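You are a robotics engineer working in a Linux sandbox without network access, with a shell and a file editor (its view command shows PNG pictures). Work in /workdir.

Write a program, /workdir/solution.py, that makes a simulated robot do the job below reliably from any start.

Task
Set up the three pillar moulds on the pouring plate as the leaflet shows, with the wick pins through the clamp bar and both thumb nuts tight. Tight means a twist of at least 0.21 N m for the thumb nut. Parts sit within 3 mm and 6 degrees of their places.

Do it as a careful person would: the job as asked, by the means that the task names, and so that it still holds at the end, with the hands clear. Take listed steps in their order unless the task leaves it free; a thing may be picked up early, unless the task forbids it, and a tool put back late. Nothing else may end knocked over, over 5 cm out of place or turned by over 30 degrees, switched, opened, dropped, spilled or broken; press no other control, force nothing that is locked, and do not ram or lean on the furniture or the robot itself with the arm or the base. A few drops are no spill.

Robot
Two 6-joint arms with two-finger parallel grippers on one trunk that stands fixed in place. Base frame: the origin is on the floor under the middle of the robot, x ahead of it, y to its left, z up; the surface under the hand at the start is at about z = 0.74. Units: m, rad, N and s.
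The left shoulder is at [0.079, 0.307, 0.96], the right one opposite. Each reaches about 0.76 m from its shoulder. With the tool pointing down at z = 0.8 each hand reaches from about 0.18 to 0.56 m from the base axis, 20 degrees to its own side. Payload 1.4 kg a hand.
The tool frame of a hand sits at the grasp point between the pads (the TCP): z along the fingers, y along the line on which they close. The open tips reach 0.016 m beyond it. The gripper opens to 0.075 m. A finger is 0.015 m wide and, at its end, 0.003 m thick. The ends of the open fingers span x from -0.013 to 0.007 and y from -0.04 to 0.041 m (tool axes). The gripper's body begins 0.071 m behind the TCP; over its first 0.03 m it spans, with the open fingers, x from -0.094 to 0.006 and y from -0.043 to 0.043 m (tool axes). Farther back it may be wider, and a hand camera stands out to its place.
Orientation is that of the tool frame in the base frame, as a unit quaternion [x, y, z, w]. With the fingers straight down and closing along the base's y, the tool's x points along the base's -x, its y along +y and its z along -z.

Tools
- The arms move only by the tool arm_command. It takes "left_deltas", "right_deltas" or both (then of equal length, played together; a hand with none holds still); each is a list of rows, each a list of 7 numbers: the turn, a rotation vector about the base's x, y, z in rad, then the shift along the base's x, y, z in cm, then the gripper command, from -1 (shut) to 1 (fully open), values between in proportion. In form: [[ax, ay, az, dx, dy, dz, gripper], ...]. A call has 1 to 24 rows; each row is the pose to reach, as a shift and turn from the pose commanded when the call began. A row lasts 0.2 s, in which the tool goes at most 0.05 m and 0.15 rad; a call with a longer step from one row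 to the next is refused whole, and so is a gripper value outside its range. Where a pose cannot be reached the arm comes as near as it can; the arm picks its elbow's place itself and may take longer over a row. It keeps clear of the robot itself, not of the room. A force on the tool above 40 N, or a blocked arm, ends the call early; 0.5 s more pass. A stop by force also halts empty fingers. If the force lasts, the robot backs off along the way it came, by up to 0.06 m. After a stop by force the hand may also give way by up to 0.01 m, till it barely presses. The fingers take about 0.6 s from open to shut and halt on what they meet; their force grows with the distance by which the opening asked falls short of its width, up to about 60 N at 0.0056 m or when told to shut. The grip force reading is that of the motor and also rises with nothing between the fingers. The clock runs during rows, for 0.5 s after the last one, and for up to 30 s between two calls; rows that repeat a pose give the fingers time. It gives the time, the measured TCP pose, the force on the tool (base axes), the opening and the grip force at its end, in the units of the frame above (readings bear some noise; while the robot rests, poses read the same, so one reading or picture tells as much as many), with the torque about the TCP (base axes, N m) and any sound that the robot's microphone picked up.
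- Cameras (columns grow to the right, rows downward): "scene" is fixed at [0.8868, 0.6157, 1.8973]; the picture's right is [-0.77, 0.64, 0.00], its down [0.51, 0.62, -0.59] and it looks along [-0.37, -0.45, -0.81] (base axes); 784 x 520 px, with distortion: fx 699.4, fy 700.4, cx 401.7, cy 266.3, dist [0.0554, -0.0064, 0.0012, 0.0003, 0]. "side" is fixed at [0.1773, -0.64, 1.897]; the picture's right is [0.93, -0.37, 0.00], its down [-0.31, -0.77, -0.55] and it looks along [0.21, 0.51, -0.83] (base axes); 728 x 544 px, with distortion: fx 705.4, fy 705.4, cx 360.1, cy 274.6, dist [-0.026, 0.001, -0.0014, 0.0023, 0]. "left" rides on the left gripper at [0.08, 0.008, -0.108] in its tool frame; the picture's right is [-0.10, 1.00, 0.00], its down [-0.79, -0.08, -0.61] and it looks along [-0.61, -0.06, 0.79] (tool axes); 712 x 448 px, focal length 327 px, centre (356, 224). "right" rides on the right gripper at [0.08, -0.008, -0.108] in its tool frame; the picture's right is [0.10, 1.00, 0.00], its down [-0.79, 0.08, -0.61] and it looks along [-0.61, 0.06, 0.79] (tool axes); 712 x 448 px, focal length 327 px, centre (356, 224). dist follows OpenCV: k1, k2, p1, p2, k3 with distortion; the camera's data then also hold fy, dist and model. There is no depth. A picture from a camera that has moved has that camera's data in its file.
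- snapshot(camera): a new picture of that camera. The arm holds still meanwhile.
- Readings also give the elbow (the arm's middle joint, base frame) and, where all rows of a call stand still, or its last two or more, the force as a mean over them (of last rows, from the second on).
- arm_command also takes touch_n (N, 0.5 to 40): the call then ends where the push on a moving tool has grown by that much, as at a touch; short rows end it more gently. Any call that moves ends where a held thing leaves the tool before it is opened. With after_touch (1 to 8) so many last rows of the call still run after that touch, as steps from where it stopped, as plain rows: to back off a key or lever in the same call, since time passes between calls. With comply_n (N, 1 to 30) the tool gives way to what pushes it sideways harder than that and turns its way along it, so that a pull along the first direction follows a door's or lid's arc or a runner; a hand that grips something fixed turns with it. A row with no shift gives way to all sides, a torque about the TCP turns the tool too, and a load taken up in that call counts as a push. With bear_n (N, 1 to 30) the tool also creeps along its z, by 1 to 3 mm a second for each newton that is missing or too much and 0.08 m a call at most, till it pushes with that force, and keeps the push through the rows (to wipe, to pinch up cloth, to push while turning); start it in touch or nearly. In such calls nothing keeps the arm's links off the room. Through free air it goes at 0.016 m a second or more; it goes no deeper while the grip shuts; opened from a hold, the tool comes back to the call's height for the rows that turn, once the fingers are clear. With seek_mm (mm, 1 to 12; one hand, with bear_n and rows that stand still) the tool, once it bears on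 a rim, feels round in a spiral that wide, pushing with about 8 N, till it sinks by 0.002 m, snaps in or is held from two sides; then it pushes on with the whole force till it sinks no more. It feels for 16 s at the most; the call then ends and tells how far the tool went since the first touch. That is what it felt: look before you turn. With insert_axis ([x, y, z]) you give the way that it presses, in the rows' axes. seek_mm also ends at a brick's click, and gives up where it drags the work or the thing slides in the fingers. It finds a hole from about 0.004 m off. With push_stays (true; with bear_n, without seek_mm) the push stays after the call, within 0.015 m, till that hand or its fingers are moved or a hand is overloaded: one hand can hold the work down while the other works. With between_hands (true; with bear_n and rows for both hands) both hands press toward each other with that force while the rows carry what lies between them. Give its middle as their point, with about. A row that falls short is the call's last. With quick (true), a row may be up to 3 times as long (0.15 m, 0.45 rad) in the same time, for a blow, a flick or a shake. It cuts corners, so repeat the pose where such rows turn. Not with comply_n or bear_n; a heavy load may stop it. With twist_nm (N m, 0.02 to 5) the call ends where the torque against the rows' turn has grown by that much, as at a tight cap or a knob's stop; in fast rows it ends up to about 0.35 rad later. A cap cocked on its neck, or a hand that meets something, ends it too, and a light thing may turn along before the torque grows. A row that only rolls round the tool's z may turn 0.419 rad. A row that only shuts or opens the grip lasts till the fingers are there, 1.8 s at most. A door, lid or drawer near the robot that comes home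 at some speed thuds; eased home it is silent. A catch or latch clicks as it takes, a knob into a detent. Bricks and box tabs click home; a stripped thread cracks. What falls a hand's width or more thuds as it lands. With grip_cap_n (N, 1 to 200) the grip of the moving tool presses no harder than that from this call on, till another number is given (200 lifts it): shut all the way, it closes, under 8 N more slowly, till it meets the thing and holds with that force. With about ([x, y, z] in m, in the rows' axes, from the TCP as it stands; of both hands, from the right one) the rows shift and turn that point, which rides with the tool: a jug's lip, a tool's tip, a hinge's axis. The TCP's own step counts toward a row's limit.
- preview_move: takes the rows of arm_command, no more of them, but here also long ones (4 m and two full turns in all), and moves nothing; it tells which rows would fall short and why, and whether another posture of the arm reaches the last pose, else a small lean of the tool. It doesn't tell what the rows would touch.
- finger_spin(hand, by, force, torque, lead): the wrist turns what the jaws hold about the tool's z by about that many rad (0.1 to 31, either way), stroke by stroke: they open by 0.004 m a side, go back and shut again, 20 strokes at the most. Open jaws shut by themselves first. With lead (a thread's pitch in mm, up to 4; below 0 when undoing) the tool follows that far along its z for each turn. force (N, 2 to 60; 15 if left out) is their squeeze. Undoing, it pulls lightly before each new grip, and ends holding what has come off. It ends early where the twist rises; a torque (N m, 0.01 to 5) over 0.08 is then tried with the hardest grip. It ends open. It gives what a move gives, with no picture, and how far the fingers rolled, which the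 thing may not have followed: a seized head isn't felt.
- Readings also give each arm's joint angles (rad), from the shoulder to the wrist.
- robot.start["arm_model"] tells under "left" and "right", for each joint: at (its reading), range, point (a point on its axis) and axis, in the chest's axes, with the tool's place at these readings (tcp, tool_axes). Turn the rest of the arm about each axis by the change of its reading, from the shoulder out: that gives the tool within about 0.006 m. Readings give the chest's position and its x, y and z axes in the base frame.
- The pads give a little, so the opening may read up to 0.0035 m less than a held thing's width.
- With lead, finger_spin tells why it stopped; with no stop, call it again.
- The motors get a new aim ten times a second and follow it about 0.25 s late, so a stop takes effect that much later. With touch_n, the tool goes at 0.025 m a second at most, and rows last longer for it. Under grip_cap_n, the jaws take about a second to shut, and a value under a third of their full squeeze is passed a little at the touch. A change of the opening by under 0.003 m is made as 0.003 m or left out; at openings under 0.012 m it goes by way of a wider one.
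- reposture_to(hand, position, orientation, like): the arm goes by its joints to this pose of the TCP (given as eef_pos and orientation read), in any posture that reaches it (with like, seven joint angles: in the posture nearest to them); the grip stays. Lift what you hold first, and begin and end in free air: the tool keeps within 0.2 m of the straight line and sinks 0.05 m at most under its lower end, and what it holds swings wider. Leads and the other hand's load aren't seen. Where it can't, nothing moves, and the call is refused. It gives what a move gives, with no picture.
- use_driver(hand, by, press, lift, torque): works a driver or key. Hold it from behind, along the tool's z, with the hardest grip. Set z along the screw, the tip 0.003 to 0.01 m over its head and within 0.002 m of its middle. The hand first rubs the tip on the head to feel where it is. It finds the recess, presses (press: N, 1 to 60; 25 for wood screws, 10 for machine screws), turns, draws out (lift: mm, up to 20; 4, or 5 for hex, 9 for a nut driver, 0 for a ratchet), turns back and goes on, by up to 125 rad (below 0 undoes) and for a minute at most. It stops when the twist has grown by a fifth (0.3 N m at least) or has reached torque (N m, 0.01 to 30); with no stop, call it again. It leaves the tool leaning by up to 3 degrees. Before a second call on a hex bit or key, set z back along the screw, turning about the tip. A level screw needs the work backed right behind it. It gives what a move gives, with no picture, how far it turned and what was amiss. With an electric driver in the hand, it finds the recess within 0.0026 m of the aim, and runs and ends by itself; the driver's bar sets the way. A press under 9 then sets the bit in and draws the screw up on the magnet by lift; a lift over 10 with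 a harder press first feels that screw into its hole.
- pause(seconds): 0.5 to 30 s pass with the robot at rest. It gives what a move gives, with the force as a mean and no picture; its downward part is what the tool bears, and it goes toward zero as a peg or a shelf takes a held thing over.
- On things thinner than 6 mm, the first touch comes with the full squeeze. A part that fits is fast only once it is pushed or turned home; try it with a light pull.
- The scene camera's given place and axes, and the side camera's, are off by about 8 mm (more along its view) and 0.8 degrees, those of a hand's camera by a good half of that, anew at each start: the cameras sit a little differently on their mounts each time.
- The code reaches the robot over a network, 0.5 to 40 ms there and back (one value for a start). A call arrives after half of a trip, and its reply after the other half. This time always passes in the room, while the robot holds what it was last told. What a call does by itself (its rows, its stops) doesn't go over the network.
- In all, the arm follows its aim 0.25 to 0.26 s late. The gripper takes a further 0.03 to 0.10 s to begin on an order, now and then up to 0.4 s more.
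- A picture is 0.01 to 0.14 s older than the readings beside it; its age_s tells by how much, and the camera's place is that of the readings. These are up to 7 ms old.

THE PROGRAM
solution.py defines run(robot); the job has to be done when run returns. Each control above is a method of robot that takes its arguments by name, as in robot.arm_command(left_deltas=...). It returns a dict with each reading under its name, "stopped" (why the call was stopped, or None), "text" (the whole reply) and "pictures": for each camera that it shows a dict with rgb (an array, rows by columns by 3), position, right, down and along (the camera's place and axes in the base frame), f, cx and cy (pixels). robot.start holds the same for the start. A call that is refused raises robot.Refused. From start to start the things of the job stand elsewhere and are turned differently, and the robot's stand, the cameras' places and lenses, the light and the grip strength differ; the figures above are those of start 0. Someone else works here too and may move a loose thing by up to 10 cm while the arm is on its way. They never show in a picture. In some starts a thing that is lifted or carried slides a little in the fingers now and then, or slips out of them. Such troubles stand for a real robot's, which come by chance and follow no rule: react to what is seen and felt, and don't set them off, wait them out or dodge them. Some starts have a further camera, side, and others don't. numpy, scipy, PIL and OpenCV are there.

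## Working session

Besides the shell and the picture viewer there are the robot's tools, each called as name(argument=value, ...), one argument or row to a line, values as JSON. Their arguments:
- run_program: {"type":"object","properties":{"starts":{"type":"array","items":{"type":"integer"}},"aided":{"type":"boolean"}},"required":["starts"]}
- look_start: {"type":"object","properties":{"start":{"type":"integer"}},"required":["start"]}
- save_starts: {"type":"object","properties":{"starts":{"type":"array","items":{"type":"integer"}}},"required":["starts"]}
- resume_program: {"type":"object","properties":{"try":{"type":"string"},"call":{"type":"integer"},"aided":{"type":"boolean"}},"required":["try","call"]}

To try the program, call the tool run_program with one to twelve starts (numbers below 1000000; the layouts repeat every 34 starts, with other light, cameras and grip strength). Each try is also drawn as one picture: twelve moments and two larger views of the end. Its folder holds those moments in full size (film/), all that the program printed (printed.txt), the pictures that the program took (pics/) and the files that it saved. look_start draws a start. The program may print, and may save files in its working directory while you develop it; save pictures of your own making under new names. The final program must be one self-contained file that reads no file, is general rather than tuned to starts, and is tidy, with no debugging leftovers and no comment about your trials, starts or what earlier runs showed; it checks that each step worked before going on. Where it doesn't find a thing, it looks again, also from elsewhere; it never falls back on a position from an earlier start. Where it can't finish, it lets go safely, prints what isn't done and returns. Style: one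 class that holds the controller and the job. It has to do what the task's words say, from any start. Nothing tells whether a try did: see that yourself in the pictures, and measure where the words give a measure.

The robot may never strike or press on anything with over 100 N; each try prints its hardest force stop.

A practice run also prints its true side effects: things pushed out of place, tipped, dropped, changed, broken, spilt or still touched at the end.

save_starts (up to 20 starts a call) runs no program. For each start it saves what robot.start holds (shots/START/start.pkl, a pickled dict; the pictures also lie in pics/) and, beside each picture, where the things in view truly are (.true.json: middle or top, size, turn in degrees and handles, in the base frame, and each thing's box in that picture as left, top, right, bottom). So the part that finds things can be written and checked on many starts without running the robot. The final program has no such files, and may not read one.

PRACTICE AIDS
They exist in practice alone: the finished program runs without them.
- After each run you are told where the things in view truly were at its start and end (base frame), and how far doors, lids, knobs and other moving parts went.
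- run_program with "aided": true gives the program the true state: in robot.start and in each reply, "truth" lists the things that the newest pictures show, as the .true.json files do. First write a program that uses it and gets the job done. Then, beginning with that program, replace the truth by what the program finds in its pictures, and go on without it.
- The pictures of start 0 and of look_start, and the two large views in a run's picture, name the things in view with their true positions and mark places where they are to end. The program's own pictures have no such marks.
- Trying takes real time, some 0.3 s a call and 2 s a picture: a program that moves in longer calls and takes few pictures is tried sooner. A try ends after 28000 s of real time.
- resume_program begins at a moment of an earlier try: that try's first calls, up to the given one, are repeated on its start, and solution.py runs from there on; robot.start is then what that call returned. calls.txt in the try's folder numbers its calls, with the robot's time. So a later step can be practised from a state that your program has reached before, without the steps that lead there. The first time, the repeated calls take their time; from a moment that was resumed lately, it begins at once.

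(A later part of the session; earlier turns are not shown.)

```bash
cd /workdir; cat src/d_motion.py src/e_plan.py
```

```text
    # ---- Moving ----

    def command(self, arm, aims, **options):
        """One call with commanded poses as its rows. Returns whether the arm got through them all."""
        steps = gap(arm.aim, aims)
        rows = np.c_[steps[:, 3:], steps[:, :3] / 10, np.full(len(steps), 2 * arm.grip / OPEN - 1)]
        self.reply = self.robot.arm_command(**{arm.hand + '_deltas': rows.tolist()}, **options)
        for each in self.arms.values():
            self.read(each)
        stop = self.reply['stopped'] or ''
        short = any('reach' in key for key in self.reply)
        arm.aim, arm.adrift = arm.reading if stop else aims[-1], not stop and (short or arm.adrift)
        for each in self.arms.values():
            if each.load is not None and (each.opening < .6 * each.held or each is arm and 'left the tool' in stop):
                thing, each.load = each.load, None
                self.forget(thing)
                raise RuntimeError(f'the {thing.name} slipped out of the fingers')
        require(not stop or 'torque grew' in stop, f'the {arm.hand} arm was stopped')
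        return not stop and not short

    def play(self, arm, aims, **options):
        """Plays commanded poses, in as many rows and calls as they take."""
        rows, last = [], arm.aim
        for aim in aims:
            step = gap(last, aim)
            count = 1 + int(max(np.linalg.norm(step[:3]) / 48, np.linalg.norm(step[3:]) / .145) / (3 if 'quick' in options else 1))
            rows += [moved(last, step * (i + 1) / count) for i in range(count)]
            last = aim
        return all(self.command(arm, chunk, **options) for chunk in np.array_split(np.array(rows), (len(rows) + 23) // 24))

    def drive(self, arm, path, free=True, wrench=np.zeros(6), **options):
        """Leads the joints along a path, with each command ahead of its joint by the joint's friction.

        free: nothing is touched on the way, so that what is missing at the end tells of the arm's lag.
        wrench: the force and torque (N, N mm) that the tool is to exert at the end.
        """
        commands, sense, last = [], np.zeros(6), arm.q
        extra = wrench @ self.forward(arm, path[-1])[1] / 1000 / STIFFNESS
        for i, q in enumerate(path):
            sense = np.where(np.abs(q - last) > 7e-4, np.sign(q - last), sense)
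            commands.append(q + arm.sag + sense * arm.friction + extra * min(1, (i + 1) / min(len(path), 4)))
            last = q
        aims = self.forward(arm, np.clip(commands + commands[-1:] * (len(path) > 2), *arm.limits))[0]
        done = self.play(arm, aims, **options)
        if done and free:
            arm.sag = np.clip(arm.sag + .35 * (last - arm.q), -.06, .06)
            arm.friction = np.clip(arm.friction + .06 * sense * (last - arm.q), FRICTION / 3, FRICTION * 2)
        return done

    def glide(self, arm, T, pace=15, **options):
        """Moves the tool straight to the true pose T, by so many mm a row."""
        now = self.where(arm.tool)
        step = gap(now, T)
        count = 1 + int(max(np.linalg.norm(step[:3]) / pace, np.linalg.norm(step[3:]) / .08))
        path, miss = self.joints_for(arm, np.array([moved(now, step * (i + 1) / count) for i in range(count)]), arm.q)
        return miss.max() < 3 and self.drive(arm, path, **options)

    def settle(self, arm, T, points, across, up=2.):
        """Brings the tool to T, so that the given points of the tool frame are off by less than across and up."""
        for attempt in range(14):
            off = put(self.where(arm.tool), points) - put(T, points)
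            if max(np.linalg.norm(off[:, :2], axis=1).max() / across, np.abs(off[:, 2]).max() / up) < 1 + attempt / 8:
                return True
            if not self.glide(arm, T):
                break
        return False

    def press(self, arm, T, point, force, rock=0.):
        """Leans on a point of the tool frame straight down with a force, and rocks it round the vertical, as the tool is held at T."""
        pivot, push = pose(put(T, point[None])[0]), np.array([0, 0, -force])
        yaws = rock * np.array([0, 0, 0, 0] + ([1, 1, 1, 0, -1, -1, -1, 0] * 2 if rock else []))
        path = self.joints_for(arm, np.array([pivot @ pose(yaw=yaw) @ inv(pivot) @ T for yaw in yaws]), arm.q)[0]
        return self.drive(arm, path, free=False, wrench=np.r_[push, np.cross(T[:3, :3] @ point, push)])

    def jaws(self, arm, opening, **options):
        arm.grip = min(opening, OPEN)
        self.play(arm, [arm.aim] * 2, **options)

    def surroundings(self, skip):
        """All that a hand has to keep clear of, as convex bodies and as points."""
        things = [(t.shape, self.where(t)) for t in self.things if t is not skip]
        bodies = [carried(W, body) for shape, W in things for body, _ in shape.bodies] + [np.array([[0, 0, 1, BOARD]]), TRUNK]
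        if self.site is not None:
            bodies.append(carried(self.site, LEAFLET))
        return Record(bodies=bodies, cloud=np.vstack([put(W, shape.cloud) for shape, W in things] + [np.zeros((1, 3))]))

    @staticmethod
    def room(poses, opening, load, around):
        """How far a hand and its load stay from the surroundings at each tool pose."""
        hand = gripper(round(opening))
        bodies, cloud = [faces + [0, 0, 0, 3 * (i > 3)] for i, faces in enumerate(hand.faces)], hand.cloud
        if load is not None:
            bodies += [carried(load.T, body) for body, _ in load.shape.bodies]
            cloud = np.vstack([cloud, put(load.T, load.shape.cloud)])
        return np.array([min(apart(bodies, put(inv(T), around.cloud)), apart(around.bodies, put(T, cloud))) for T in poses])

    def route(self, arm, goal):
        """The lowest arch of joint angles that leads clear of all things to the goal."""
        around, best = self.surroundings(arm.load), (-np.inf, None)
        around.bodies += [carried(self.where(self.other(arm).tool), faces + [0, 0, 0, 20]) for faces in gripper(OPEN).faces]
        up = [np.r_[q[0], -.1, 1.4, 1.3, q[4:]] - q for q in (arm.q, goal)]
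        s = np.linspace(0, 1, 41)[:, None]
        for first, second in sorted(np.ndindex(6, 6), key=lambda pair: sum(pair) + max(pair)):
            knots = arm.q, arm.q + .28 * first * up[0], goal + .28 * second * up[1], goal
            curve = sum(w * s ** i * (1 - s) ** (3 - i) * knot for i, (w, knot) in enumerate(zip((1, 3, 3, 1), knots)))
            poses = self.true_pose(arm, curve)
            steps = gap(poses[:-1], poses[1:])
            length = np.r_[0, np.cumsum(np.linalg.norm(steps * [1, 1, 1, 300, 300, 300], axis=1) + 1e-6)]
            room = self.room(poses, max(arm.grip, arm.opening), arm.load, around)
            need = np.minimum(20, np.minimum(room[0] + .15 * length, room[-1] + .15 * (length[-1] - length)) - 2)
            spare = (room - need).min() if room.min() > min(3, room[0] - .5, room[-1] - .5) else -np.inf
            if spare > best[0]:
                t = np.linspace(0, 1, 4 + int(length[-1] / 26))[1:]
                best = spare, np.transpose([np.interp(length[-1] * t * t * (3 - 2 * t), length, joint) for joint in curve.T])
            if spare > 0:
                break
        return best[1]

    def anchor(self, arm):
        """Commands an arm to where it is, since a row that fell short leaves its commanded pose unknown."""
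        aim = arm.reading
        self.reply = self.robot.reposture_to(hand=arm.hand, position=(aim[:3, 3] / 1000).tolist(), like=self.reply[arm.hand + '_joint angles'],
                                             orientation=Rotation.from_matrix(aim[:3, :3]).as_quat().tolist())
        self.read(arm)
        arm.aim, arm.adrift, arm.sag = aim, False, np.zeros(6)

    def travel(self, arm, goal):
        """Takes an arm through free air to joint angles."""
        if arm.adrift:
            self.anchor(arm)
        path = self.route(arm, goal)
        return path is not None and self.drive(arm, path)

    def reach(self, arm, T):
        """Takes the tool through free air to the true pose T, with the other arm out of the way."""
        self.park(self.other(arm))
        goal, miss = self.joints_for(arm, T)
        return miss < 3 and self.travel(arm, goal)

    def park(self, arm):
        goal = np.array([-.7, -.1, 1.7, 1.35, 1.57, 0])
        return np.abs(arm.q - goal).max() < .1 or self.travel(arm, goal)

    # ---- Planning ----

    def strain(self, arm, poses):
        """How awkward tool poses are for an arm; infinite where it can't take them."""
        q, miss = self.joints_for(arm, poses)
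        edge = np.minimum(q - arm.limits[0], arm.limits[1] - q)
        cost = np.exp(-edge / .15).sum(-1) + .08 * q[..., 5] ** 2 + .4 * (q[..., 4] - np.pi / 2) ** 2
        hand = put(self.forward(arm, q)[0], gripper(OPEN).cloud)
        clear = (hand @ TRUNK[:, :3].T - TRUNK[:, 3]).max(-1).min(-1)
        return np.where((miss < .5) & (edge.min(-1) > .06) & (clear > 6), cost + np.exp(-np.abs(clear) / 10), np.inf)

    def stance(self, arm, thing, W, link, rise, opening):
        """The best way for a hand to stand at a part's pose W: its cost, and the turn of the part that goes with it.

        link: the tool's pose in the part's frame. The hand also has to get rise above that, and to back away.
        """
        turns = alike(thing.shape)
        at = W @ turns @ link
        poses = np.array([at, shifted(at, [0, 0, rise]), at @ pose([0, 0, -BACK / 2]), at @ pose([0, 0, -BACK])])
        costs, best = self.strain(arm, poses.reshape(-1, 4, 4)).reshape(4, -1).max(0), (np.inf, None)
        around = self.surroundings(thing)
        for k in np.argsort(costs):
            if costs[k] >= best[0]:
                break
            room = self.room(poses[:, k], opening, None, around).min()
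            if room > .3:
                best = min(best, (costs[k] + .1 * max(0, 8 - room), turns[k]), key=lambda b: b[0])
        return best

    def plan(self, thing, source, goal, rise):
        """The hand and the grip with which a part can both be taken at one pose and be set down at another."""
        shape, best = thing.shape, Record(cost=np.inf)
        for tilt in np.arange(0, 61, 10) * DEG:
            for along in (0, -30, 30) if shape.sides == 2 else (0,):
                link = pose(yaw=np.pi / 2 * (thing is self.plate)) @ grip(shape, tilt, along)
                price = 2 * tilt + abs(along) / 50
                for arm in self.arms.values() if price < best.cost else ():
                    cost = price + self.stance(arm, thing, goal, link, rise, shape.width + 6)[0]
                    if cost < best.cost:
                        more, turn = self.stance(arm, thing, source, link, 20, min(shape.width + 18, OPEN))
                        if cost + more < best.cost:
                            best = Record(cost=cost + more, arm=arm, link=link, turn=turn)
        return best

    def spots(self, thing, near):
        """Poses on the board where a part would have room, the nearest to a point first."""
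        places = put(self.site, np.mgrid[-330:331:30, -180:61:30, :1].reshape(3, -1).T) * [1, 1, 0] + [0, 0, BOARD]
        for place in places[np.argsort(np.linalg.norm(places - near, axis=1))]:
            W = pose(place, yaw=heading(self.site))
            cloud = put(W, thing.shape.cloud)
            if self.vacant(cloud, 30, thing).all() and np.abs(put(inv(self.site), cloud)[:, 0]).max() < 360:
                yield W

    def swing(self, point):
        """The hand, its grip and the clockwise run of headings with which a nut at a point is best turned."""
        best = Record(value=-np.inf)
        for arm in self.arms.values():
            yaws = np.arctan2(*(point - arm.points[0])[1::-1]) - np.arange(-20, 21) * STEP
            for tilt in np.arange(0, 61, 10) * DEG:
                link = grip(self.kit['thumb nut'], tilt)
                poses = np.array([pose(point, yaw=yaw) @ link for yaw in yaws])
                costs = np.maximum(self.strain(arm, poses), self.strain(arm, poses @ pose([0, 0, -30])))
                for count in (4, 8, 12, 16, 20):
                    worst = np.lib.stride_tricks.sliding_window_view(costs, count + 1).max(1)
                    value = 1.5 * np.log(count) - worst.min() - 2 * tilt
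                    if value > best.value:
                        best = Record(value=value, arm=arm, link=link, yaws=yaws[worst.argmin():][:count + 1])
        return best
```

```bash
cd /workdir; cat src/f_job.py
```

```text
    # ---- Handling ----

    def sight(self, arm, thing):
        """Takes a picture that has to show a thing."""
        self.look(arm)
        if not seen(thing) and not thing.placed:
            self.forget(thing)
        require(seen(thing), f'the {thing.name} is not where it was')

    def grasp(self, thing, plan, lean=0):
        """Shuts a hand on a part. lean: the force with which the fingertips first feel for what lies under them."""
        arm, shape = plan.arm, thing.shape

        def target(back):
            return self.where(thing) @ plan.turn @ plan.link @ pose([0, 0, -back])

        require(plan.cost < np.inf, f'the {thing.name} is out of reach')
        arm.grip = min(shape.width + 30, OPEN)
        require(self.reach(arm, target(BACK)), f'the way to the {thing.name} is blocked')
        self.sight(arm, thing)
        require(not self.lost, 'something has been moved')
        arm.grip = min(shape.width + (8 if shape.soft else 18), OPEN)
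        self.glide(arm, target(16))
        self.sight(arm, thing)
        require(self.settle(arm, target(0), PAD[None], .7), f'the hand does not get round the {thing.name}')
        if lean:
            self.press(arm, target(0), PAD, lean)
        self.jaws(arm, 0, grip_cap_n=10 if shape.soft else 40)
        if not (.6 * shape.width if shape.soft else max(shape.width - 4.5, .5)) < arm.opening < shape.width + 2.5:
            self.jaws(arm, shape.width + 18)
            raise RuntimeError(f'the grip on the {thing.name} failed')
        ideal = inv(plan.link)
        off = gap(ideal, inv(self.where(arm.tool)) @ self.where(thing) @ plan.turn) * [1, 0, 1, 0, 1, 0]
        self.reset(thing, moved(ideal, off), arm.tool, 0)
        self.P[thing.block, thing.block] = self.slack(thing) / 2
        arm.load, arm.held = thing, arm.opening

    def lift(self, arm):
        """Raises the held part straight up, till it is clear of the board or of all that stands on the plate."""
        W, rise = self.where(arm.load), 20
        if not self.vacant(W[None, :3, 3], 0)[0]:
            way = SEATS[arm.load.name.split()[-1]]
            rise = np.clip(BOARD + way.height + way.over - W[2, 3], 5, 120)
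        self.glide(arm, shifted(self.where(arm.tool), [0, 0, rise]), pace=8)

    def release(self, arm, T, parent, covariance):
        """Lets go of the held part, which then lies at T in the parent's frame, backs away and looks at it."""
        thing, arm.load = arm.load, None
        self.drive(arm, [arm.q], free=False)
        self.jaws(arm, thing.shape.width + 6)
        thing.shape = self.kit[thing.name]
        self.reset(thing, T, parent, covariance)
        self.back_off(arm)
        self.sight(arm, thing)

    def back_off(self, arm):
        return any(self.glide(arm, self.where(arm.tool) @ pose([0, 0, -back]), pace=12) for back in (BACK, BACK / 2))

    def put_down(self, arm, W):
        """Sets the held part on the board at the pose W."""
        thing = arm.load
        turn = self.stance(arm, thing, W, inv(thing.T), 20, thing.shape.width + 6)[1]
        require(turn is not None and self.reach(arm, shifted(W @ turn @ inv(thing.T), [0, 0, 20])),
                f'the {thing.name} cannot be put down')
        self.look(arm)
        T = W @ turn @ inv(thing.T)
        self.glide(arm, T, pace=4, free=False)
        self.press(arm, T, thing.T[:3, 3], 4)
        self.release(arm, upright(self.where(thing)), None, self.resting(2, 2))

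    def shift(self, thing, spots):
        """Moves a part to the first of the poses on the board that a hand can take it to."""
        for W in spots:
            plan = self.plan(thing, self.where(thing), W, 20)
            if plan.cost < np.inf:
                self.grasp(thing, plan)
                self.lift(plan.arm)
                return self.put_down(plan.arm, W)
        raise RuntimeError(f'the {thing.name} is out of reach')

    def lay_aside(self, arm):
        thing = arm.load
        self.put_down(arm, next((W for W in self.spots(thing, self.where(thing)[:3, 3])
                                 if self.stance(arm, thing, W, inv(thing.T), 20, thing.shape.width + 6)[1] is not None), self.site))

    def fetch(self, name, seat, over):
        """Picks up a part with a hand that also gets to its seat, by way of the other hand if need be."""
        goal = self.where(self.plate) @ seat
        loose = sorted((t for t in self.things if t.name == name and not t.placed),
                       key=lambda t: np.linalg.norm(gap(goal, self.where(t))[:3]))
        require(loose, f'no {name} is to be seen')
        for thing in loose:
            plan = self.plan(thing, self.where(thing), goal, over)
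            if plan.cost < np.inf:
                break
        else:
            self.shift(thing, (W for W in self.spots(thing, goal[:3, 3]) if self.plan(thing, W, goal, over).cost < np.inf))
            plan = self.plan(thing, self.where(thing), goal, over)
        self.grasp(thing, plan)
        self.lift(plan.arm)
        return plan.arm

    def short_of(self, thing, seat):
        """The shift and turn by which a part is off its seat on the plate."""
        return gap(self.where(self.plate) @ seat, self.where(thing))

    def insert(self, arm, seat, way):
        """Sets the held part into its seat, a pose in the plate's frame, and lets go of it."""
        thing = arm.load
        turn = self.stance(arm, thing, self.where(self.plate) @ seat, inv(thing.T), way.over, thing.shape.width + 6)[1]
        if turn is None:
            self.lay_aside(arm)
            raise RuntimeError(f'the {thing.name} has to be taken anew')
        seat = seat @ turn

        def target(height):
            return self.where(self.plate) @ seat @ pose([0, 0, height]) @ inv(thing.T)

        def sight_both():
            self.look(arm)
            self.plate.astray = not any(seen(t) for t in self.things if t.placed or t is self.plate)
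            require(not self.plate.astray, 'the plate is not where it was')

        require(self.reach(arm, shifted(target(way.over), self.site[:3, 1] * way.aside)), 'the way to the plate is blocked')
        sight_both()
        if way.over > way.entry + 30:
            self.glide(arm, target(way.entry + 14))
            sight_both()
        for _ in range(3):
            self.glide(arm, target(way.entry + 5), pace=5)
            sight_both()
            self.settle(arm, target(way.entry + 2.5), put(thing.T, thing.shape.feet), .6)
            self.glide(arm, target(max(way.entry - 11, -1)), pace=3, free=False)
            self.P[self.plate.block, self.plate.block] += spread(.3, 0, 0, .1)
            if way.entry > 12:
                if self.short_of(thing, seat)[2] > way.entry - 6:
                    continue
                self.glide(arm, target(-1), pace=3, free=False)
            if way.force:
                self.press(arm, target(-1), thing.T[:3, 3], way.force, way.rock * (2.5 if thing.shape.sides else 8) * DEG)
            if self.short_of(thing, seat)[2] < way.short + 2:
                self.look(arm)
                if self.short_of(thing, seat)[2] < way.short:
                    break
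        else:
            raise RuntimeError(f'the {thing.name} does not go home')
        above = pose([0, 0, max(self.short_of(thing, seat)[2] - 1.5, 0)])
        self.release(arm, seat @ above, self.plate, spread(.5, way.short / 3, .5, 1))
        off = self.short_of(thing, seat)
        require(np.linalg.norm(off[:2]) < 2.5 and off[2] < way.short and np.linalg.norm(off[3:5]) < 3 * DEG,
                f'the {thing.name} does not sit in its place')
        return thing

    # ---- The nuts ----

    def twist_felt(self, arm, nut):
        """The torque with which the hand at rest turns a nut clockwise."""
        lever = (self.where(arm.tool) - self.where(nut))[:3, 3] / 1000
        return self.reply[arm.hand + '_wrist_torque'][2] + np.cross(lever, self.reply[arm.hand + '_ft_force'])[2]

    def around(self, nut, swing, yaws):
        """The tool's poses on a nut at some headings."""
        return np.array([pose(self.where(nut)[:3, 3] - [0, 0, .5], yaw=yaw) @ swing.link for yaw in yaws])

    def stroke(self, nut, swing, torque):
        """Turns the gripped nut through one swing, once it is snug in small steps. Returns whether it took the torque."""
        arm, yaw, step = swing.arm, swing.yaws[0], FINE
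        for _ in range(60):
            turn = min(step if nut.snug else np.pi, yaw - swing.yaws[-1])
            if turn < DEG:
                break
            yaws = np.linspace(yaw, yaw - turn, 2 + int(turn / STEP - .01))[1:]
            through = self.drive(arm, self.joints_for(arm, self.around(nut, swing, yaws), arm.q)[0], free=False,
                                 **({'twist_nm': SNUG} if turn > FINE else {}))
            require(arm.opening > nut.shape.width - 4, 'the thumb nut slipped out of the grip')
            felt, low = self.twist_felt(arm, nut), nut.T[2, 3] < CLAMPED + 2
            yaw = yaws[-1] if through else yaw + gap(self.around(nut, swing, [yaw])[0], self.where(arm.tool))[5]
            nut.snug |= low and (felt > SNUG or not through)
            if low and felt > torque:
                return True
            step = FINE if felt > .12 or not through else min(2 * step, 4 * STEP)
        return False

    def screw(self, nut, torque, height=-np.inf):
        """Turns a nut down, stroke by stroke, till it takes the torque or is at the height."""
        swing = self.swing(self.where(nut)[:3, 3])
        require(swing.value > -np.inf, 'a thumb nut is out of reach')
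        arm = swing.arm
        arm.grip = nut.shape.width + 12
        require(self.reach(arm, self.around(nut, swing, swing.yaws)[0] @ pose([0, 0, -30])), 'the way to a thumb nut is blocked')
        for _ in range(45):
            self.P[nut.block, nut.block] += spread(0, .6, 0, 0)
            self.sight(arm, nut)
            if nut.T[2, 3] < height:
                break
            require(self.settle(arm, self.around(nut, swing, swing.yaws)[0], PAD[None], 1.2), 'the hand does not get round a thumb nut')
            self.jaws(arm, 0, grip_cap_n=200 if nut.snug else 40)
            try:
                done = self.stroke(nut, swing, torque)
            finally:
                self.jaws(arm, nut.shape.width + 11)
            if done:
                break
            self.drive(arm, self.joints_for(arm, self.around(nut, swing, swing.yaws[-3::-2]), arm.q)[0], quick=True)
        else:
            raise RuntimeError('a thumb nut does not come tight')
        self.back_off(arm)
        self.sight(arm, nut)

    # ---- The job ----

    def survey(self):
        for arm in self.arms.values():
            arm.mounted = arm.mounted or self.see_fingers(self.view(arm, self.robot.start['pictures'][arm.hand]))
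        self.plate = self.plate or self.find_plate()
        self.site = self.where(self.plate)
        self.find(put(self.site, np.array([[0, -110, 0.]]))[0])

    def draw_plate(self):
        """Draws the plate nearer where it stands too far off for a hand to set the bar on."""
        bar, way = self.named('clamp bar')[0], SEATS['bar']

        def cost(pull):
            W = self.where(self.plate) @ pose([0, 5 - pull, 0])
            return self.plan(bar, W @ pose([0, -115, 0]), W @ pose([0, 0, way.height]), way.over).cost + pull / 40

        if cost(0) < np.inf:
            return
        W = self.where(self.plate) @ pose([0, -min(range(12, 73, 4), key=cost), 0])
        for thing in self.things:
            if thing is not self.plate and apart([carried(W, self.plate.shape.bodies[0][0])], put(self.where(thing), thing.shape.cloud)) < 15:
                self.shift(thing, [W @ pose([0, -115, 0])] if thing is bar else self.spots(thing, self.site[:3, 3] - 150 * self.site[:3, 1]))
        plan = self.plan(self.plate, self.where(self.plate), W, 0)
        self.grasp(self.plate, plan, lean=3)
        arm, toward = plan.arm, -W[:3, 1]
        goal = shifted(self.where(arm.tool), gap(self.where(self.plate), W)[:3] * [1, 1, 0])
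        for force in range(2, 25, 2):
            self.glide(arm, goal, pace=5, free=False, wrench=np.r_[force * toward, 0, 0, 0])
            if gap(self.where(arm.tool), goal)[:3] @ toward < 2:
                break
        self.release(arm, upright(self.where(self.plate)), None, self.resting(3, 3))
        require(cost(5) < np.inf, 'the plate stands too far off')

    def named(self, name):
        things = [t for t in self.things if t.name == name]
        require(things, f'no {name} is to be seen')
        return things

    def mount(self, name, x):
        """Puts a part in its place, at x along the plate."""
        way = SEATS[name.split()[-1]]
        under = [t for t in self.things if t.placed and t.shape.soft and abs(t.T[0, 3] - x) < 5]
        seat = under[0].T @ pose([0, 0, 12]) if way.height == 24 else pose([x, 0, way.height])
        arm = next((arm for arm in self.arms.values() if arm.load is not None), None) or self.fetch(name, seat, way.over)
        thing = self.insert(arm, seat, way)
        height = thing.T[2, 3] if name == 'thumb nut' else seat[2, 3]
        self.reset(thing, pose([*seat[:2, 3], height], yaw=heading(thing.T)), self.plate, spread(.2, .05, .05, .5))
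        thing.placed = True

    def tighten(self, x, *limits):
        self.screw(min(self.named('thumb nut'), key=lambda t: abs(t.T[0, 3] - x)), *limits)

    def steps(self):
        """The job in the leaflet's order: what each step achieves, and the step."""
        steps = [('parts found', self.survey), ('plate within reach', self.draw_plate)]
        for part in ('{} seal', 'wick pin', '{} tube'):
            steps += [(f'{part.format(form)} at the {form} pocket', partial(self.mount, part.format(form), x))
                      for form, (_, _, x) in POCKETS.items()]
        steps.append(('clamp bar on', partial(self.mount, 'clamp bar', 0)))
        for part in ('collar', 'thumb nut'):
            steps += [(f'{part} on the {side} stud', partial(self.mount, part, x)) for side, x in zip(HANDS, STUDS)]
        left, right = STUDS
        return steps + [('left nut run down', partial(self.tighten, left, SNUG, CLAMPED + 1.1)),
                        ('right nut run down', partial(self.tighten, right, SNUG)),
                        ('left nut tight', partial(self.tighten, left, TIGHT)),
                        ('right nut tight', partial(self.tighten, right, TIGHT)),
                        ('left nut checked', partial(self.tighten, left, TIGHT))]

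    def withdraw(self):
        """Takes the hands straight away from whatever they are near."""
        for arm in self.arms.values():
            if self.room([self.where(arm.tool)], arm.opening, arm.load, self.surroundings(arm.load))[0] < 15:
                self.back_off(arm) if arm.load is None else self.lift(arm)

    def catch_up(self):
        """Finds again what has left its place."""
        if self.plate is not None and self.plate.astray:
            self.find_plate_again()
        if self.lost:
            near, self.lost = self.lost[-1], []
            self.find(near)

    def attempt(self, step):
        """Does a step, and after a mishap does it again from a fresh look. Returns the last mishap if it stays undone."""
        trouble = None
        for _ in range(6):
            try:
                if trouble:
                    self.withdraw()
                self.catch_up()
                return step()
            except (RuntimeError, self.robot.Refused) as error:
                trouble = error
        return trouble

    def let_go(self):
        self.withdraw()
        for arm in self.arms.values():
            if arm.load is not None:
                self.lay_aside(arm)
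            require(self.park(arm), 'an arm cannot get clear')

    def run(self):
        steps = self.steps()
        for i, (_, step) in enumerate(steps):
            trouble = self.attempt(step)
            if trouble:
                print(f'Stopped, as {trouble}. Not done:', '; '.join(name for name, _ in steps[i:]))
                break
        trouble = self.attempt(self.let_go)
        if trouble:
            print(f'The hands are not clear, as {trouble}.')


def run(robot):
    MouldRack(robot).run()
```

```bash
cd /workdir; cat src/z_dev.py; ls dev; cat dev/mk.sh dev/x2.py dev/x3.py dev/x4.py; cat dev/ed1.py; cat dev/lk.py dev/crop.py dev/ins.py dev/held.py
```

```text
import time, pickle, os, traceback
np.set_printoptions(precision=2, suppress=True, linewidth=220)
NM = lambda n: n.replace(' mould', '').replace('pouring ', '').replace('nylon ', '')
Base = MouldRack
say = print


def print(*a, **k):
    if os.getcwd() == '/workdir':
        return say(*a, **k)
    with open('log.txt', 'a') as f:
        say(*a, file=f)


class Dev(Base):
    calls = 0

    def __init__(self, robot):
        super().__init__(robot)
        self.note(robot.start)

    def note(self, r):
        self.now = r.get('truth') or []

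    def command(self, arm, aims, **k):
        self.calls += 1
        try:
            return super().command(arm, aims, **k)
        finally:
            ex = {a: b for a, b in self.reply.items() if 'reach' in a or 'sound' in a}
            if self.reply['stopped'] or ex:
                print('   !', self.calls, self.reply['time_s'], self.reply['stopped'], ex, self.where(arm.tool)[:3, 3].round(), round(arm.opening, 1))

    def anchor(self, arm):
        self.calls += 1
        print('  ANCHOR', self.calls)
        super().anchor(arm)

    def look(self, arm):
        t0 = time.process_time()
        r = self.robot.snapshot(camera=arm.hand)
        self.calls += 1
        self.note(r)
        if os.path.exists('/workdir/dev/dump'):
            self.dump(f'lk_{self.calls}.pkl', hand=arm.hand, picture=r['pictures'][arm.hand], truth=self.now)
        real, self.robot = self.robot, Record(snapshot=lambda camera: r)
        C0 = self.where(arm.camera)
        L0 = arm.load and arm.load.T
        things = list(self.things)
        try:
            view = super().look(arm)
        finally:
            self.robot = real
        d = gap(C0, self.where(arm.camera))
        slid = '' if arm.load is None else f' slid {gap(L0, arm.load.T)[:3].round(1)} {(gap(L0, arm.load.T)[3:] / DEG).round(1)}'
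        print(f"  look {self.calls} {arm.hand} t={self.reply['time_s']}{'' if view.aligned else ' UNALIGNED'}", d[:3].round(1), (d[3:] / DEG).round(1),
              ' '.join(f"{t.name[0]}{t.name.split()[-1][:2]}{t.score:.2f}" for t in things if t.score is not None), round(time.process_time() - t0, 1), slid)
        return view

    def adopt(self, view, finds):
        print('  finds', [(f.name, round(float(f.fit.score), 2), (self.where(view.arm.camera) @ f.seen)[:2, 3].round().tolist()) for f in sorted(finds, key=lambda f: -f.fit.score)], round(time.process_time()))
        super().adopt(view, finds)

    def forget(self, thing):
        print('  FORGET', thing.name, self.where(thing)[:3, 3].round(), thing.score)
        super().forget(thing)

    def compare(self, things=None):
        for t in things or self.things:
            W = self.where(t)
            c = put(W, t.shape.middle)[0]
            cands = [x for x in self.now if NM(x['name']) == t.name]
            if cands:
                x = min(cands, key=lambda x: np.linalg.norm(1000 * np.array(x['centre']) - c))
                pl = [p for p in self.now if NM(p['name']) == 'plate']
                rel = pl and put(inv(pose([*(1000 * np.array(pl[0]['centre'][:2])), BOARD], yaw=heading(self.where(self.plate)))), 1000 * np.array([x['centre']]))[0].round(1)
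                print('   cmp', t.name, c.round(1), (c - 1000 * np.array(x['centre'])).round(1), round(heading(W) / DEG, 1), x.get('yaw'), 'tilt', x.get('tilt'), 'rel', rel)

    def dump(self, name, **more):
        nodes = [t for t in self.nodes if hasattr(t, 'shape')]
        shapes = [t.shape for t in nodes]
        for t in nodes:
            t.shape = None if t.shape is self.kit[t.name] else t.shape
        d = {k: v for k, v in self.__dict__.items() if k not in ('robot', 'kit')}
        d['reply'] = {k: v for k, v in self.reply.items() if k != 'pictures'}
        pickle.dump({**d, **more}, open(name, 'wb'))
        for t, shape in zip(nodes, shapes):
            t.shape = shape

    def save(self, stage):
        self.stage = stage
        self.dump(f'ck_{self.calls}.pkl')
        print(f'CHECKPOINT stage {stage} call {self.calls} t={self.reply["time_s"]} cpu={time.process_time():.0f} clock={time.strftime("%H:%M:%S")}')

    @classmethod
    def load(cls, name, robot=None):
        m = cls.__new__(cls)
        m.__dict__.update(pickle.load(open(name, 'rb')))
        m.robot, m.kit = robot, kit()
        for t in m.nodes:
            if hasattr(t, 'shape'):
                t.shape = t.shape or m.kit[t.name]
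        return m

    @classmethod
    def start(cls, robot):
        if robot.start.get('time_s', 0) == 0 and 'arm_model' in robot.start:
            m = cls(robot)
            m.stage = 0
            return m
        return cls.load(open('/workdir/dev/resume.txt').read().strip(), robot)

    def settle(self, arm, T, points, *a):
        n = self.calls
        ok = super().settle(arm, T, points, *a)
        if not ok or self.calls - n > 3:
            print('  settle', ok, self.calls - n, (put(self.where(arm.tool), points) - put(T, points)).round(1).tolist(), 'sag', (1000 * arm.sag).round(), 'fr', (1000 * arm.friction).round())
        return ok

    def jaws(self, arm, opening, **k):
        super().jaws(arm, opening, **k)
        if opening == 0:
            print('  jaws', round(arm.opening, 1), self.reply[arm.hand + '_finger_force'])

    def grasp(self, thing, plan, **k):
        if plan.cost < np.inf:
            print(' grasp', thing.name, round(plan.cost, 1), plan.arm.hand, round(np.arccos(-plan.link[2, 2]) / DEG))
        super().grasp(thing, plan, **k)

    def short_of(self, thing, seat):
        off = super().short_of(thing, seat)
        print('    off', off[:3].round(1), (off[3:] / DEG).round(1), [self.reply[h + '_ft_force'] for h in HANDS if self.arms[h].load is thing])
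        return off

    def release(self, arm, *a):
        thing = arm.load
        try:
            super().release(arm, *a)
        finally:
            self.compare([thing])

    def twist_felt(self, arm, nut):
        tq = super().twist_felt(arm, nut)
        print(f'    twist {tq:.2f} yaw {heading(self.where(arm.tool)) / DEG:.0f} h {nut.T[2, 3] - CLAMPED:.1f}', self.reply[arm.hand + '_ft_force'], round(arm.opening, 1),
              [(x['centre'][2], x.get('yaw')) for x in self.now if x['name'][-3:] == 'nut'])
        return tq

    def swing(self, point):
        s = super().swing(point)
        print(' swing', s.arm.hand, round(s.value, 1), (s.yaws[[0, -1]] / DEG).round(), round(np.arccos(-s.link[2, 2]) / DEG))
        return s

    def attempt(self, step):
        def logged():
            try:
                return step()
            except Exception as e:
                print(' TROUBLE', self.calls, self.reply['time_s'], repr(e))
                say('TROUBLE', self.calls, str(e)[:60])
                open('truth.txt', 'a').write(f"{self.calls} {[(NM(x['name']), x['centre'], x.get('tilt')) for x in self.now]}\n")
                self.dump(f'tr_{self.calls}.pkl')
                raise
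        return super().attempt(logged)

    def go(self, last=99):
        for i, (name, step) in enumerate(self.steps()):
            if self.stage <= i <= last:
                print('STEP', i, name)
                trouble = self.attempt(step)
                if trouble:
                    print('FAILED', name, trouble)
                    say('FAILED', name, trouble)
                    break
                self.save(i + 1)
        print('let go', self.attempt(self.let_go), self.reply['time_s'])
armcls.txt
base.py
crop.py
dump
ed1.py
fake.py
feas.py
fing.pkl
fing.py
free.py
held.py
ins.py
j1.py
j2.py
j3.py
kin.py
lk.py
mk.sh
mont.py
o1.py
p1.py
q1.py
q2.py
q3.py
resume.txt
sheet.py
src_v1
t1.py
t10.py
t11.py
t12.py
t2.py
t3.py
t4.py
t5.py
t6.py
t7.py
t8.py
t8b.py
t8c.py
t9.py
tab.py
tri.py
vis0.py
ws.py
x1.py
x10.py
x11.py
x12.py
x2.py
x3.py
x4.py
x5.py
x6.py
x7.py
x8.py
x9.py
zoom.py
#!/bin/bash
# usage: mk.sh experiment-file
cd /workdir; cat src/[a-y]_*.py src/z_dev.py $1 > solution.py; python3 -c "import ast;ast.parse(open('/workdir/solution.py').read())"


def run(robot):
    Dev.start(robot).go()


def run(robot):
    Dev.start(robot).go(4)


def run(robot):
    m = Dev.load('/workdir/runs/033_start12/lk_30.pkl', robot)
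    arm = m.arms['left']
    m.look(arm)
    thing = m.named('hexagon seal')[0]
    plan = m.plan(thing, m.where(thing), m.where(thing), 20)
    turn = min(alike(thing.shape), key=lambda t: np.abs(gap(m.where(thing) @ t @ plan.link, m.where(arm.tool))[3:]).sum())
    T = m.where(thing) @ turn @ plan.link
    m.settle(arm, T, PAD[None], .7)
    n = 0
    def show(tag):
        nonlocal n
        r = robot.snapshot(camera='left'); m.note(r); n += 1
        cv2.imwrite(f'sq_{n}.png', r['pictures']['left']['rgb'][::-1, ::-1, ::-1])
        say(n, tag, round(arm.opening, 1), m.reply['left_finger_force'], [(x['centre'], x['size'], x.get('yaw')) for x in m.now if x['name'] == 'hexagon seal'])
    show('open')
    def safe(f, *a, **k):
        try:
            f(*a, **k)
        except RuntimeError:
            say('   stop:', m.reply['stopped'][:60])
    for tag, op, k in (('w-2', 38.2, dict(grip_cap_n=200)), ('w-3', 37.2, {}), ('cap2', 0, dict(grip_cap_n=2)), ('cap4', 0, dict(grip_cap_n=4)), ('cap6', 0, dict(grip_cap_n=6)), ('cap10', 0, dict(grip_cap_n=10))):
        safe(m.jaws, arm, op, **k); a = arm.opening; safe(m.jaws, arm, op); b = arm.opening
        safe(m.glide, arm, shifted(T, [0, 0, 15]), pace=5)
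        show(f'{tag} {a:.1f} {b:.1f}')
        safe(m.glide, arm, T, pace=5, free=False)
        safe(m.jaws, arm, 48)
        safe(m.glide, arm, shifted(T, [0, 0, 10])); m.look(arm); T = m.where(thing) @ turn @ plan.link; m.settle(arm, T, PAD[None], .7)
    show('open')
import re
def sub(f, a, b, n=1):
    s=open(f).read(); assert s.count(a)>=1, (f,a); open(f,'w').write(s.replace(a,b) if n==0 else s.replace(a,b,n))
if __name__=='__main__':
    H='src/a_head.py'
    sub(H,"NEEDED = {","""CLAMPED = 130.                          # the height of a tight nut over the board
# height: of the seat, entry: above it, where the part meets its guide, over: from where it comes down,
# force: that pushes it home, short: how far it may stay above the seat, aside: from where the seat is first seen
SEATS = {name: Record(**dict(zip(('height', 'entry', 'over', 'force', 'short', 'aside'), numbers))) for name, numbers in dict(
    seal=(12, 5, 22, 7, 2, 0), pin=(24, 8, 25, 7, 2, 0), tube=(24, 8, 118, 10, 2, 0), bar=(109, 33.5, 48, 7, 2, -45),
    collar=(121, 21.5, 38, 0, 3, 0), nut=(135, 7.5, 25, 6, 5.8, 0)).items()}
NEEDED = {""")
    sub(H,"STEP = 7.5 * DEG                        # by how much a nut is turned in a row\n",
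        "STEP, FINE = 7.5 * DEG, 4 * DEG         # by how much a loose and a snug nut are turned in a row\nSNUG, TIGHT = .15, .33                  # torques in N m, the second with a margin for the joints' friction\n")
    sub(H,"def pose(place","""def require(condition, trouble):
    if not condition:
        raise RuntimeError(trouble)


def seen(thing):
    return thing.score is not None and thing.score > GOOD


def pose(place""")
    sub(H,"def flats(sides)","""def upright(T):
    \"\"\"The pose of a part that stands on the board under T.\"\"\"
    return pose([*T[:2, 3], BOARD], yaw=heading(T))


def flats(sides)""")
    B='src/b_belief.py'
    sub(B,"        self.plate = self.site = None\n","        self.plate = self.site = None\n        self.lost, self.strayed = [], set()\n")
    sub(B,"""        self.things.append(self.add_node(T, None, self.resting(30, 20), name=name, shape=self.kit[name], placed=False))
        return self.things[-1]
""","""        self.things.append(self.add_node(T, None, self.resting(30, 20), name=name, shape=self.kit[name], score=None,
                                         placed=False, astray=False, snug=False))
        return self.things[-1]

    def forget(self, thing):
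        \"\"\"Marks a thing that has left its place to be searched for.\"\"\"
        W = self.where(thing)
        if thing is self.plate:
            self.reset(thing, upright(W), None, self.resting(3, 3))
            thing.astray = True
        else:
            self.things = [t for t in self.things if t is not thing]
            self.lost.append(W[:3, 3])
        self.strayed.add(thing.name)
""")
    sub(B,"grip=OPEN, load=None,","grip=OPEN, load=None, held=0.,")
    V='src/c_vision.py'
    sub(V,"""                thing.score = self.measure(view, thing, self.slack(thing))
""","""                thing.score = self.measure(view, thing, self.slack(thing))
                if thing.score is None or thing.score > GOOD or thing.placed or thing is self.plate:
                    continue
                if thing.parent is not None:
                    thing.score = self.measure(view, thing, 12 * self.slack(thing) + spread(0, 2, 2, 0))
                elif thing.score < GOOD / 2 and thing.name not in self.strayed:
                    self.forget(thing)
""")
    sub(V,"""    def vacant(self, points, margin=8):""","""    def vacant(self, points, margin=8, skip=None):""")
    sub(V,"""            if thing.parent is None:
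                faces""","""            if thing.parent is None and thing is not skip:
                faces""")
    sub(V,"self.add_thing(find.name, pose([*W[:2, 3], BOARD], yaw=heading(W))))","self.add_thing(find.name, upright(W)))")
    sub(V,"            arm.grip = OPEN\n","            arm.grip = OPEN if arm.load is None else arm.grip\n")
    sub(V,"""        raise RuntimeError('the pouring plate is not to be seen')
""","""        raise RuntimeError('the pouring plate is not to be seen')

    def find_plate_again(self):
        if self.peer(self.where(self.plate)[:3, 3]) and not seen(self.plate):
            rack = [t for t in self.things if t is self.plate or t.parent is self.plate]
            self.things = [t for t in self.things if not any(t is part for part in rack)]
            try:
                self.plate = self.find_plate(30)
            finally:
                self.things += [t for t in rack if t.parent is not None or t is self.plate]
            for thing in rack:
                thing.parent = thing.parent and self.plate
        self.plate.astray = False
""")
    sub(V,"""    def find_plate(self):
        yaws = np.r_[-102:-77:3, 78:103:3] * DEG
""","""    def find_plate(self, askew=12):
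        \"\"\"Searches for the plate, which lies across the robot's way give or take so many degrees.\"\"\"
        yaws = np.add.outer([-90, 90], np.arange(-askew, askew + 1, 3)).ravel() * DEG
""")
    M='src/d_motion.py'
    sub(M,"""    def call(self, tool, **arguments):
        self.reply = getattr(self.robot, tool)(**arguments)
        for arm in self.arms.values():
            self.read(arm)
""","""    def command(self, arm, aims, **options):
        \"\"\"One call with commanded poses as its rows. Returns whether the arm got through them all.\"\"\"
        steps = gap(arm.aim, aims)
        rows = np.c_[steps[:, 3:], steps[:, :3] / 10, np.full(len(steps), 2 * arm.grip / OPEN - 1)]
        self.reply = self.robot.arm_command(**{arm.hand + '_deltas': rows.tolist()}, **options)
        for each in self.arms.values():
            self.read(each)
        stop = self.reply['stopped'] or ''
        through = not stop and not any('reach' in key for key in self.reply)
        arm.aim = aims[-1] if through else arm.reading
        for each in self.arms.values():
            if each.load is not None and (each.opening < .6 * each.held or each is arm and 'left the tool' in stop):
                thing, each.load = each.load, None
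                self.forget(thing)
                raise RuntimeError(f'the {thing.name} slipped out of the fingers')
        require(not stop or 'torque grew' in stop, f'the {arm.hand} arm was stopped')
        return through
""")
    s=open(M).read(); i=s.index("    def play(self"); j=s.index("    def drive(self")
    s=s[:i]+'''    def play(self, arm, aims, **options):
        """Plays commanded poses, in as many rows and calls as they take."""
        rows, last = [], arm.aim
        for aim in aims:
            step = gap(last, aim)
            count = 1 + int(max(np.linalg.norm(step[:3]) / 48, np.linalg.norm(step[3:]) / .145) / (3 if 'quick' in options else 1))
            rows += [moved(last, step * (i + 1) / count) for i in range(count)]
            last = aim
        return all(self.command(arm, chunk, **options) for chunk in np.array_split(np.array(rows), (len(rows) + 23) // 24))

'''+s[j:]
    open(M,'w').write(s)
    P='src/e_plan.py'
    sub(P,"link, price = grip(shape, tilt, along), 2 * tilt + abs(along) / 50","link = pose(yaw=np.pi / 2 * (thing is self.plate)) @ grip(shape, tilt, along)\n                price = 2 * tilt + abs(along) / 50")
    J='src/f_job.py'
    sub(J,"        arm.load = thing\n\n    def lift","        arm.load, arm.held = thing, arm.opening\n\n    def lift")
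    sub(J,"""        if not seen(thing) and thing is not arm.load and not thing.placed:
""","""        if not seen(thing) and not thing.placed:
""")
    sub(J,"""        self.sight(arm, thing)
        arm.grip = min(shape.width + 18, OPEN)
        self.glide(arm, target(16))
        self.sight(arm, thing)
""","""        self.sight(arm, thing)
        require(not self.lost, 'something has been moved')
        arm.grip = min(shape.width + 18, OPEN)
        self.glide(arm, target(16))
        self.sight(arm, thing)
""")
    sub(J,"""            rise = np.clip(BOARD + SEATS[arm.load.name.split()[-1]].height + SEATS[arm.load.name.split()[-1]].over - W[2, 3], 5, 120)
""","""            way = SEATS[arm.load.name.split()[-1]]
            rise = np.clip(BOARD + way.height + way.over - W[2, 3], 5, 120)
""")
    sub(J,"""        def sight_both():
            self.sight(arm, thing)
""","""        def sight_both():
            self.look(arm)
""")
    sub(J,"""        self.release(arm, seat, self.plate, spread(.5, way.short / 3, .5, 1))
""","""        above = pose([0, 0, max(self.short_of(thing, seat)[2] - 1.5, 0)])
        self.release(arm, seat @ above, self.plate, spread(.5, way.short / 3, .5, 1))
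""")
    sub(J,"""        self.reset(thing, pose(seat[:3, 3], yaw=heading(thing.T)), self.plate, spread(.2, .05, .05, .5))
        thing.placed, thing.snug = True, False
""","""        height = thing.T[2, 3] if name == 'thumb nut' else seat[2, 3]
        self.reset(thing, pose([*seat[:2, 3], height], yaw=heading(thing.T)), self.plate, spread(.2, .05, .05, .5))
        thing.placed = True
""")
import sys,glob
exec(''.join(open(f).read() for f in sorted(glob.glob('/workdir/src/[a-z]_*.py'))))
def draw(m,view,things=None,scale=2):
    im=cv2.resize(np.clip(view.image,0,255).astype('uint8'),None,fx=scale,fy=scale,interpolation=cv2.INTER_CUBIC)
    for t in things or m.things:
        T=m.expect(view,t)[0]; e=m.outline(view,t.shape,m.blockers(view,t),T)
        for u,v in m.pixels(view,put(T,e.points)): cv2.circle(im,(int((u+.5)*scale),int((v+.5)*scale)),1,(255,0,0) if t.score is None or t.score<GOOD else (0,255,0),-1)
    return im
def replay(f):
    m=Dev.load(f); a=m.arms[m.hand]; v=m.view(a,m.picture); return m,a,v
if __name__=='__main__':
    out=[]
    for f in sys.argv[1:]:
        m,a,v=replay(f); m.study(v); print([(t.name,round(t.score,2)) for t in m.things if t.score is not None])
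        out.append(draw(m,v)[::-1,::-1])
    cv2.imwrite('/workdir/v/m.png',np.vstack(out)[...,::-1])
"""crop.py name files... : crops around a thing, raw and overlaid"""
import sys; sys.path.insert(0,'/workdir/dev')
from lk import *
name=sys.argv[1]; cols=[]
for f in sys.argv[2:]:
    m,a,v=replay(f); ts=[t for t in m.things if name in t.name]
    t=min(ts,key=lambda t:np.linalg.norm(m.where(t)[:3,3]-m.where(a.tool)[:3,3]))
    m.study(v); T=m.expect(v,t)[0]; c=m.pixels(v,put(T,t.shape.middle))[0]; r=int(min(220,1.35*t.shape.radius*v.f/T[2,3]+14)); k=200/r
    M=np.array([[-k,0,200+k*c[0]],[0,-k,200+k*c[1]]]); raw=cv2.warpAffine(np.clip(v.image,0,255).astype('uint8'),M,(400,400),flags=cv2.INTER_CUBIC); im=raw.copy()
    for u in m.things+[t]*all(t is not u for u in m.things):
        U=m.expect(v,u)[0]; e=m.outline(v,u.shape,m.blockers(v,u),U)
        for p in m.pixels(v,put(U,e.points))@M[:,:2].T+M[:,2]: cv2.circle(im,tuple(int(round(x)) for x in p),1,(0,255,0) if u is t else (0,120,255),-1)
    cv2.putText(raw,f.split('start')[1][:-4],(5,18),0,.6,(255,255,0),2); cols.append(np.vstack([raw,im]))
cv2.imwrite('/workdir/v/m.png',np.hstack(cols)[...,::-1])
import sys,re,glob
pat,run=sys.argv[1],sys.argv[2]
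for f in sorted(glob.glob(f'runs/{run}_start*/log.txt'),key=lambda s:int(s.split('start')[1].split('/')[0])):
    k=f.split('start')[1].split('/')[0]
    for blk in open(f).read().split('STEP ')[1:]:
        L=blk.split('\n')
        if not re.search(pat,L[0].split(' at ')[0]): continue
        out=[]
        for l in L:
            l=re.sub(r'\s+',' ',l).strip().replace('[ ','[').replace(' ]',']')
            if l.startswith('grasp'): out.append(l.split()[-2][0].upper()+l.split()[-1])
            elif l.startswith('jaws'): out.append('j'+l.split()[1])
            elif l.startswith('off'):
                v=re.findall(r'\[([^\[\]]*)\]',l); p=[float(x) for x in v[0].split()]; r=[float(x) for x in v[1].split()]
                s=f"({(p[0]**2+p[1]**2)**.5:.1f} z{p[2]:.1f} t{(r[0]**2+r[1]**2)**.5:.1f}"+(f" F{v[2].split(',')[-1].strip()}" if v[2] else '')+')'
                if not out or out[-1]!=s: out.append(s)
            elif l.startswith('cmp'): out.append('| T'+l.split('tilt')[1].replace(' rel ',''))
            elif l.startswith('TROUBLE'): out.append('!!'+l.split("'")[1][-22:])
        print(k,L[0].split()[1][:3],' '.join(out))
"""held.py pattern run : error of the held part relative to the plate, before/after each look near the plate"""
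import sys; sys.path.insert(0,'/workdir/dev')
from lk import *
print=lambda *a,**k:None
pat,run=sys.argv[1:3]
def err(m,a,t):
    W=m.where(t); c=put(W,t.shape.middle)[0]; pc=put(m.where(m.plate),m.plate.shape.middle)[0]
    pl=[x for x in m.truth if NM(x['name'])=='plate']; xs=[x for x in m.truth if NM(x['name'])==t.name]
    if not pl or not xs: return None
    d=min((c-pc-1000*(np.array(x['centre'])-pl[0]['centre']) for x in xs),key=np.linalg.norm)
    u=m.where(a.camera)[:3,3]-c; u[2]=0; u/=np.linalg.norm(u)
    return np.array([d@u,np.cross(u,d)[2],d[2]])
for d in sorted(glob.glob(f'runs/{run}_start*'),key=lambda s:int(s.split('start')[1])):
    out={}
    for f in sorted(glob.glob(d+'/lk_*.pkl'),key=lambda s:int(s.split('lk_')[1][:-4])):
        n=int(f.split('lk_')[1][:-4])
        if len(sys.argv)>3 and not int(sys.argv[3])<n<int(sys.argv[4]): continue
        m=Dev.load(f); a=m.arms[m.hand]; t=a.load
        if t is None or pat not in t.name: continue
        e0=err(m,a,t); L=t.T.copy(); m.study(m.view(a,m.picture)); e1=err(m,a,t)
        if e1 is not None: out.setdefault(t.name,[]).append(f"{n}:{e1.round(1)}".replace(' ',',').replace(',,',',').replace('[,','['))
    for k,v in out.items(): say(d.split('start')[1],k[:3],' '.join(v),flush=True)
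```

```bash
cd /workdir; ls runs | tail -40; ls runs/033_start6 | head -30; cat dev/fake.py
```

```text
011_start21
012_start21
013_start21
014_start21
015_start21
016_start21
017_start21
018_start21
019_start21
020_start21
021_start21
022_start21
023_start21
024_start21
025_start21
026_start21
027_start21
028_start21
029_start0
029_start23
029_start5
030_start0
030_start23
030_start5
031_start23
032_start23
033_start0
033_start12
033_start14
033_start16
033_start23
033_start27
033_start28
033_start3
033_start33
033_start5
033_start6
033_start9
034_start12
035_start12
calls.txt
ck_115.pkl
ck_135.pkl
ck_205.pkl
ck_232.pkl
ck_257.pkl
ck_284.pkl
ck_31.pkl
ck_321.pkl
ck_348.pkl
ck_373.pkl
ck_393.pkl
ck_412.pkl
ck_439.pkl
ck_525.pkl
ck_60.pkl
ck_674.pkl
ck_707.pkl
ck_718.pkl
ck_757.pkl
ck_92.pkl
film
film.png
lk_101.pkl
lk_103.pkl
lk_11.pkl
lk_111.pkl
lk_115.pkl
lk_117.pkl
lk_119.pkl
"""Offline smoke test: perfect kinematics, no pictures."""
import sys,json,glob; sys.path.insert(0,'/workdir/dev')
from t2 import layout
exec(''.join(open(f).read() for f in sorted(glob.glob('/workdir/src/[a-z]_*.py'))))
import collections,inspect
names=collections.Counter(l.split('def ')[1].split('(')[0] for f in sorted(glob.glob('/workdir/src/[b-y]_*.py')) for l in open(f) if l.startswith('    def '))
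assert max(names.values())==1,names.most_common(2)
FRICTION*=0; STIFFNESS=STIFFNESS*1e9
class Robot:
    class Refused(Exception): pass
    def __init__(s,start): s.start=start; s.r={k:v for k,v in start.items() if k!='pictures'}; s.r['stopped']=None; s.n=0; s.low=99
    def arm_command(s,left_deltas=None,right_deltas=None,**o):
        m=s.m; hand='left' if left_deltas else 'right'; arm=m.arms[hand]; rows=np.array(left_deltas or right_deltas)
        assert len(rows)<=24 and np.abs(rows[:,6]).max()<=1
        P=np.array([moved(arm.aim,np.r_[10*r[3:6],r[:3]]) for r in rows]); st=gap(np.r_[[arm.aim],P[:-1]],P); k=3 if o.get('quick') else 1
        assert np.linalg.norm(st[:,:3],axis=1).max()<=50*k and np.linalg.norm(st[:,3:],axis=1).max()<=.15*k
        q=arm.q
        for T in P: q,miss=m.backward(arm,T,q,arm.limits,8)
        r=s.r=dict(s.r); T=m.forward(arm,q)[0]
        r[hand+'_eef_pos']=T[:3,3]/1000; r[hand+'_orientation']=Rotation.from_matrix(T[:3,:3]).as_quat(); j=np.zeros(7); j[JOINTS]=q; r[hand+'_joint angles']=j
        w=(rows[-1,6]+1)/2*OPEN; r[hand+'_wrist_torque']=[0,0,0]; r[hand+'_ft_force']=[0,0,0]
        if w<1:
            p=put(T,PAD[None])[0]; t=arm.load or min(m.things,key=lambda t:np.linalg.norm(m.where(t)[:3,3]+[0,0,t.shape.tips+4]-p)); w=t.shape.width-.5
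            if t.placed and t.name=='thumb nut':
                t.T[2,3]+=gap(arm.reading,T)[5]*1.25/2/np.pi; r[hand+'_wrist_torque']=[0,0,max(0,(130.2-t.T[2,3])*2)]
                if 'twist_nm' in o and t.T[2,3]<130.1: t.T[2,3]=130.1; r['stopped']='the torque grew'
                else: r['stopped']=None
        else: r['stopped']=None
        r[hand+'_width']=w/1000; r['time_s']=round(r['time_s']+.2*len(rows)+.5,1); s.n+=1
        return r
class Fake(Base):
    def look(s,arm):
        for t in s.things: t.score=1.
        return Record(aligned=True)
    def survey(s): pass
    def grasp(s,t,p,**k):
        s.log.append(f"{t.name[0]}{t.name.split()[-1][0]}{p.arm.hand[0].upper()}{np.arccos(-p.link[2,2])/DEG:.0f}" if p.cost<np.inf else 'INF'); super().grasp(t,p,**k)
    def swing(s,p):
        w=super().swing(p); s.log.append(f"~{w.arm.hand[0].upper()}{np.arccos(-w.link[2,2])/DEG:.0f}/{np.ptp(w.yaws)/DEG:.0f}"); return w
    def attempt(s,step):
        def logged():
            try: return step()
            except RuntimeError as e: s.log.append(f'<<{e}>>'); raise
        return super().attempt(logged)
def world(k,cls=Fake):
    s0=pickle.load(open(f'/workdir/shots/{k}/start.pkl','rb'))
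    tr=sum((json.load(open(f))['things'] for f in glob.glob(f'/workdir/shots/{k}/pics/*.true.json')),[])
    r=Robot(s0); m=r.m=cls(r); m.log=[]
    for n,T in layout(tr):
        if n=='board': continue
        if n=='clamp bar':
            b=[t for t in tr if t['name']==n]
            if b: T=pose([*(1000*np.array(b[0]['centre'][:2])),751],yaw=b[0]['yaw']*DEG)
        t=m.add_thing(NM(n),T)
    m.plate=m.things[0]; m.site=m.where(m.plate)
    return m
if __name__=='__main__':
  for k in [int(a) for a in sys.argv[1:]] or range(34):
    m=world(k); t0=time.time(); m.run()
    print(k,m.site[:2,3].round(),'pull',round(np.linalg.norm((m.site-m.where(m.plate))[:2,3])),'calls',m.robot.n,'t',m.reply['time_s'],'cpu',round(time.time()-t0),' '.join(m.log),flush=True)
```

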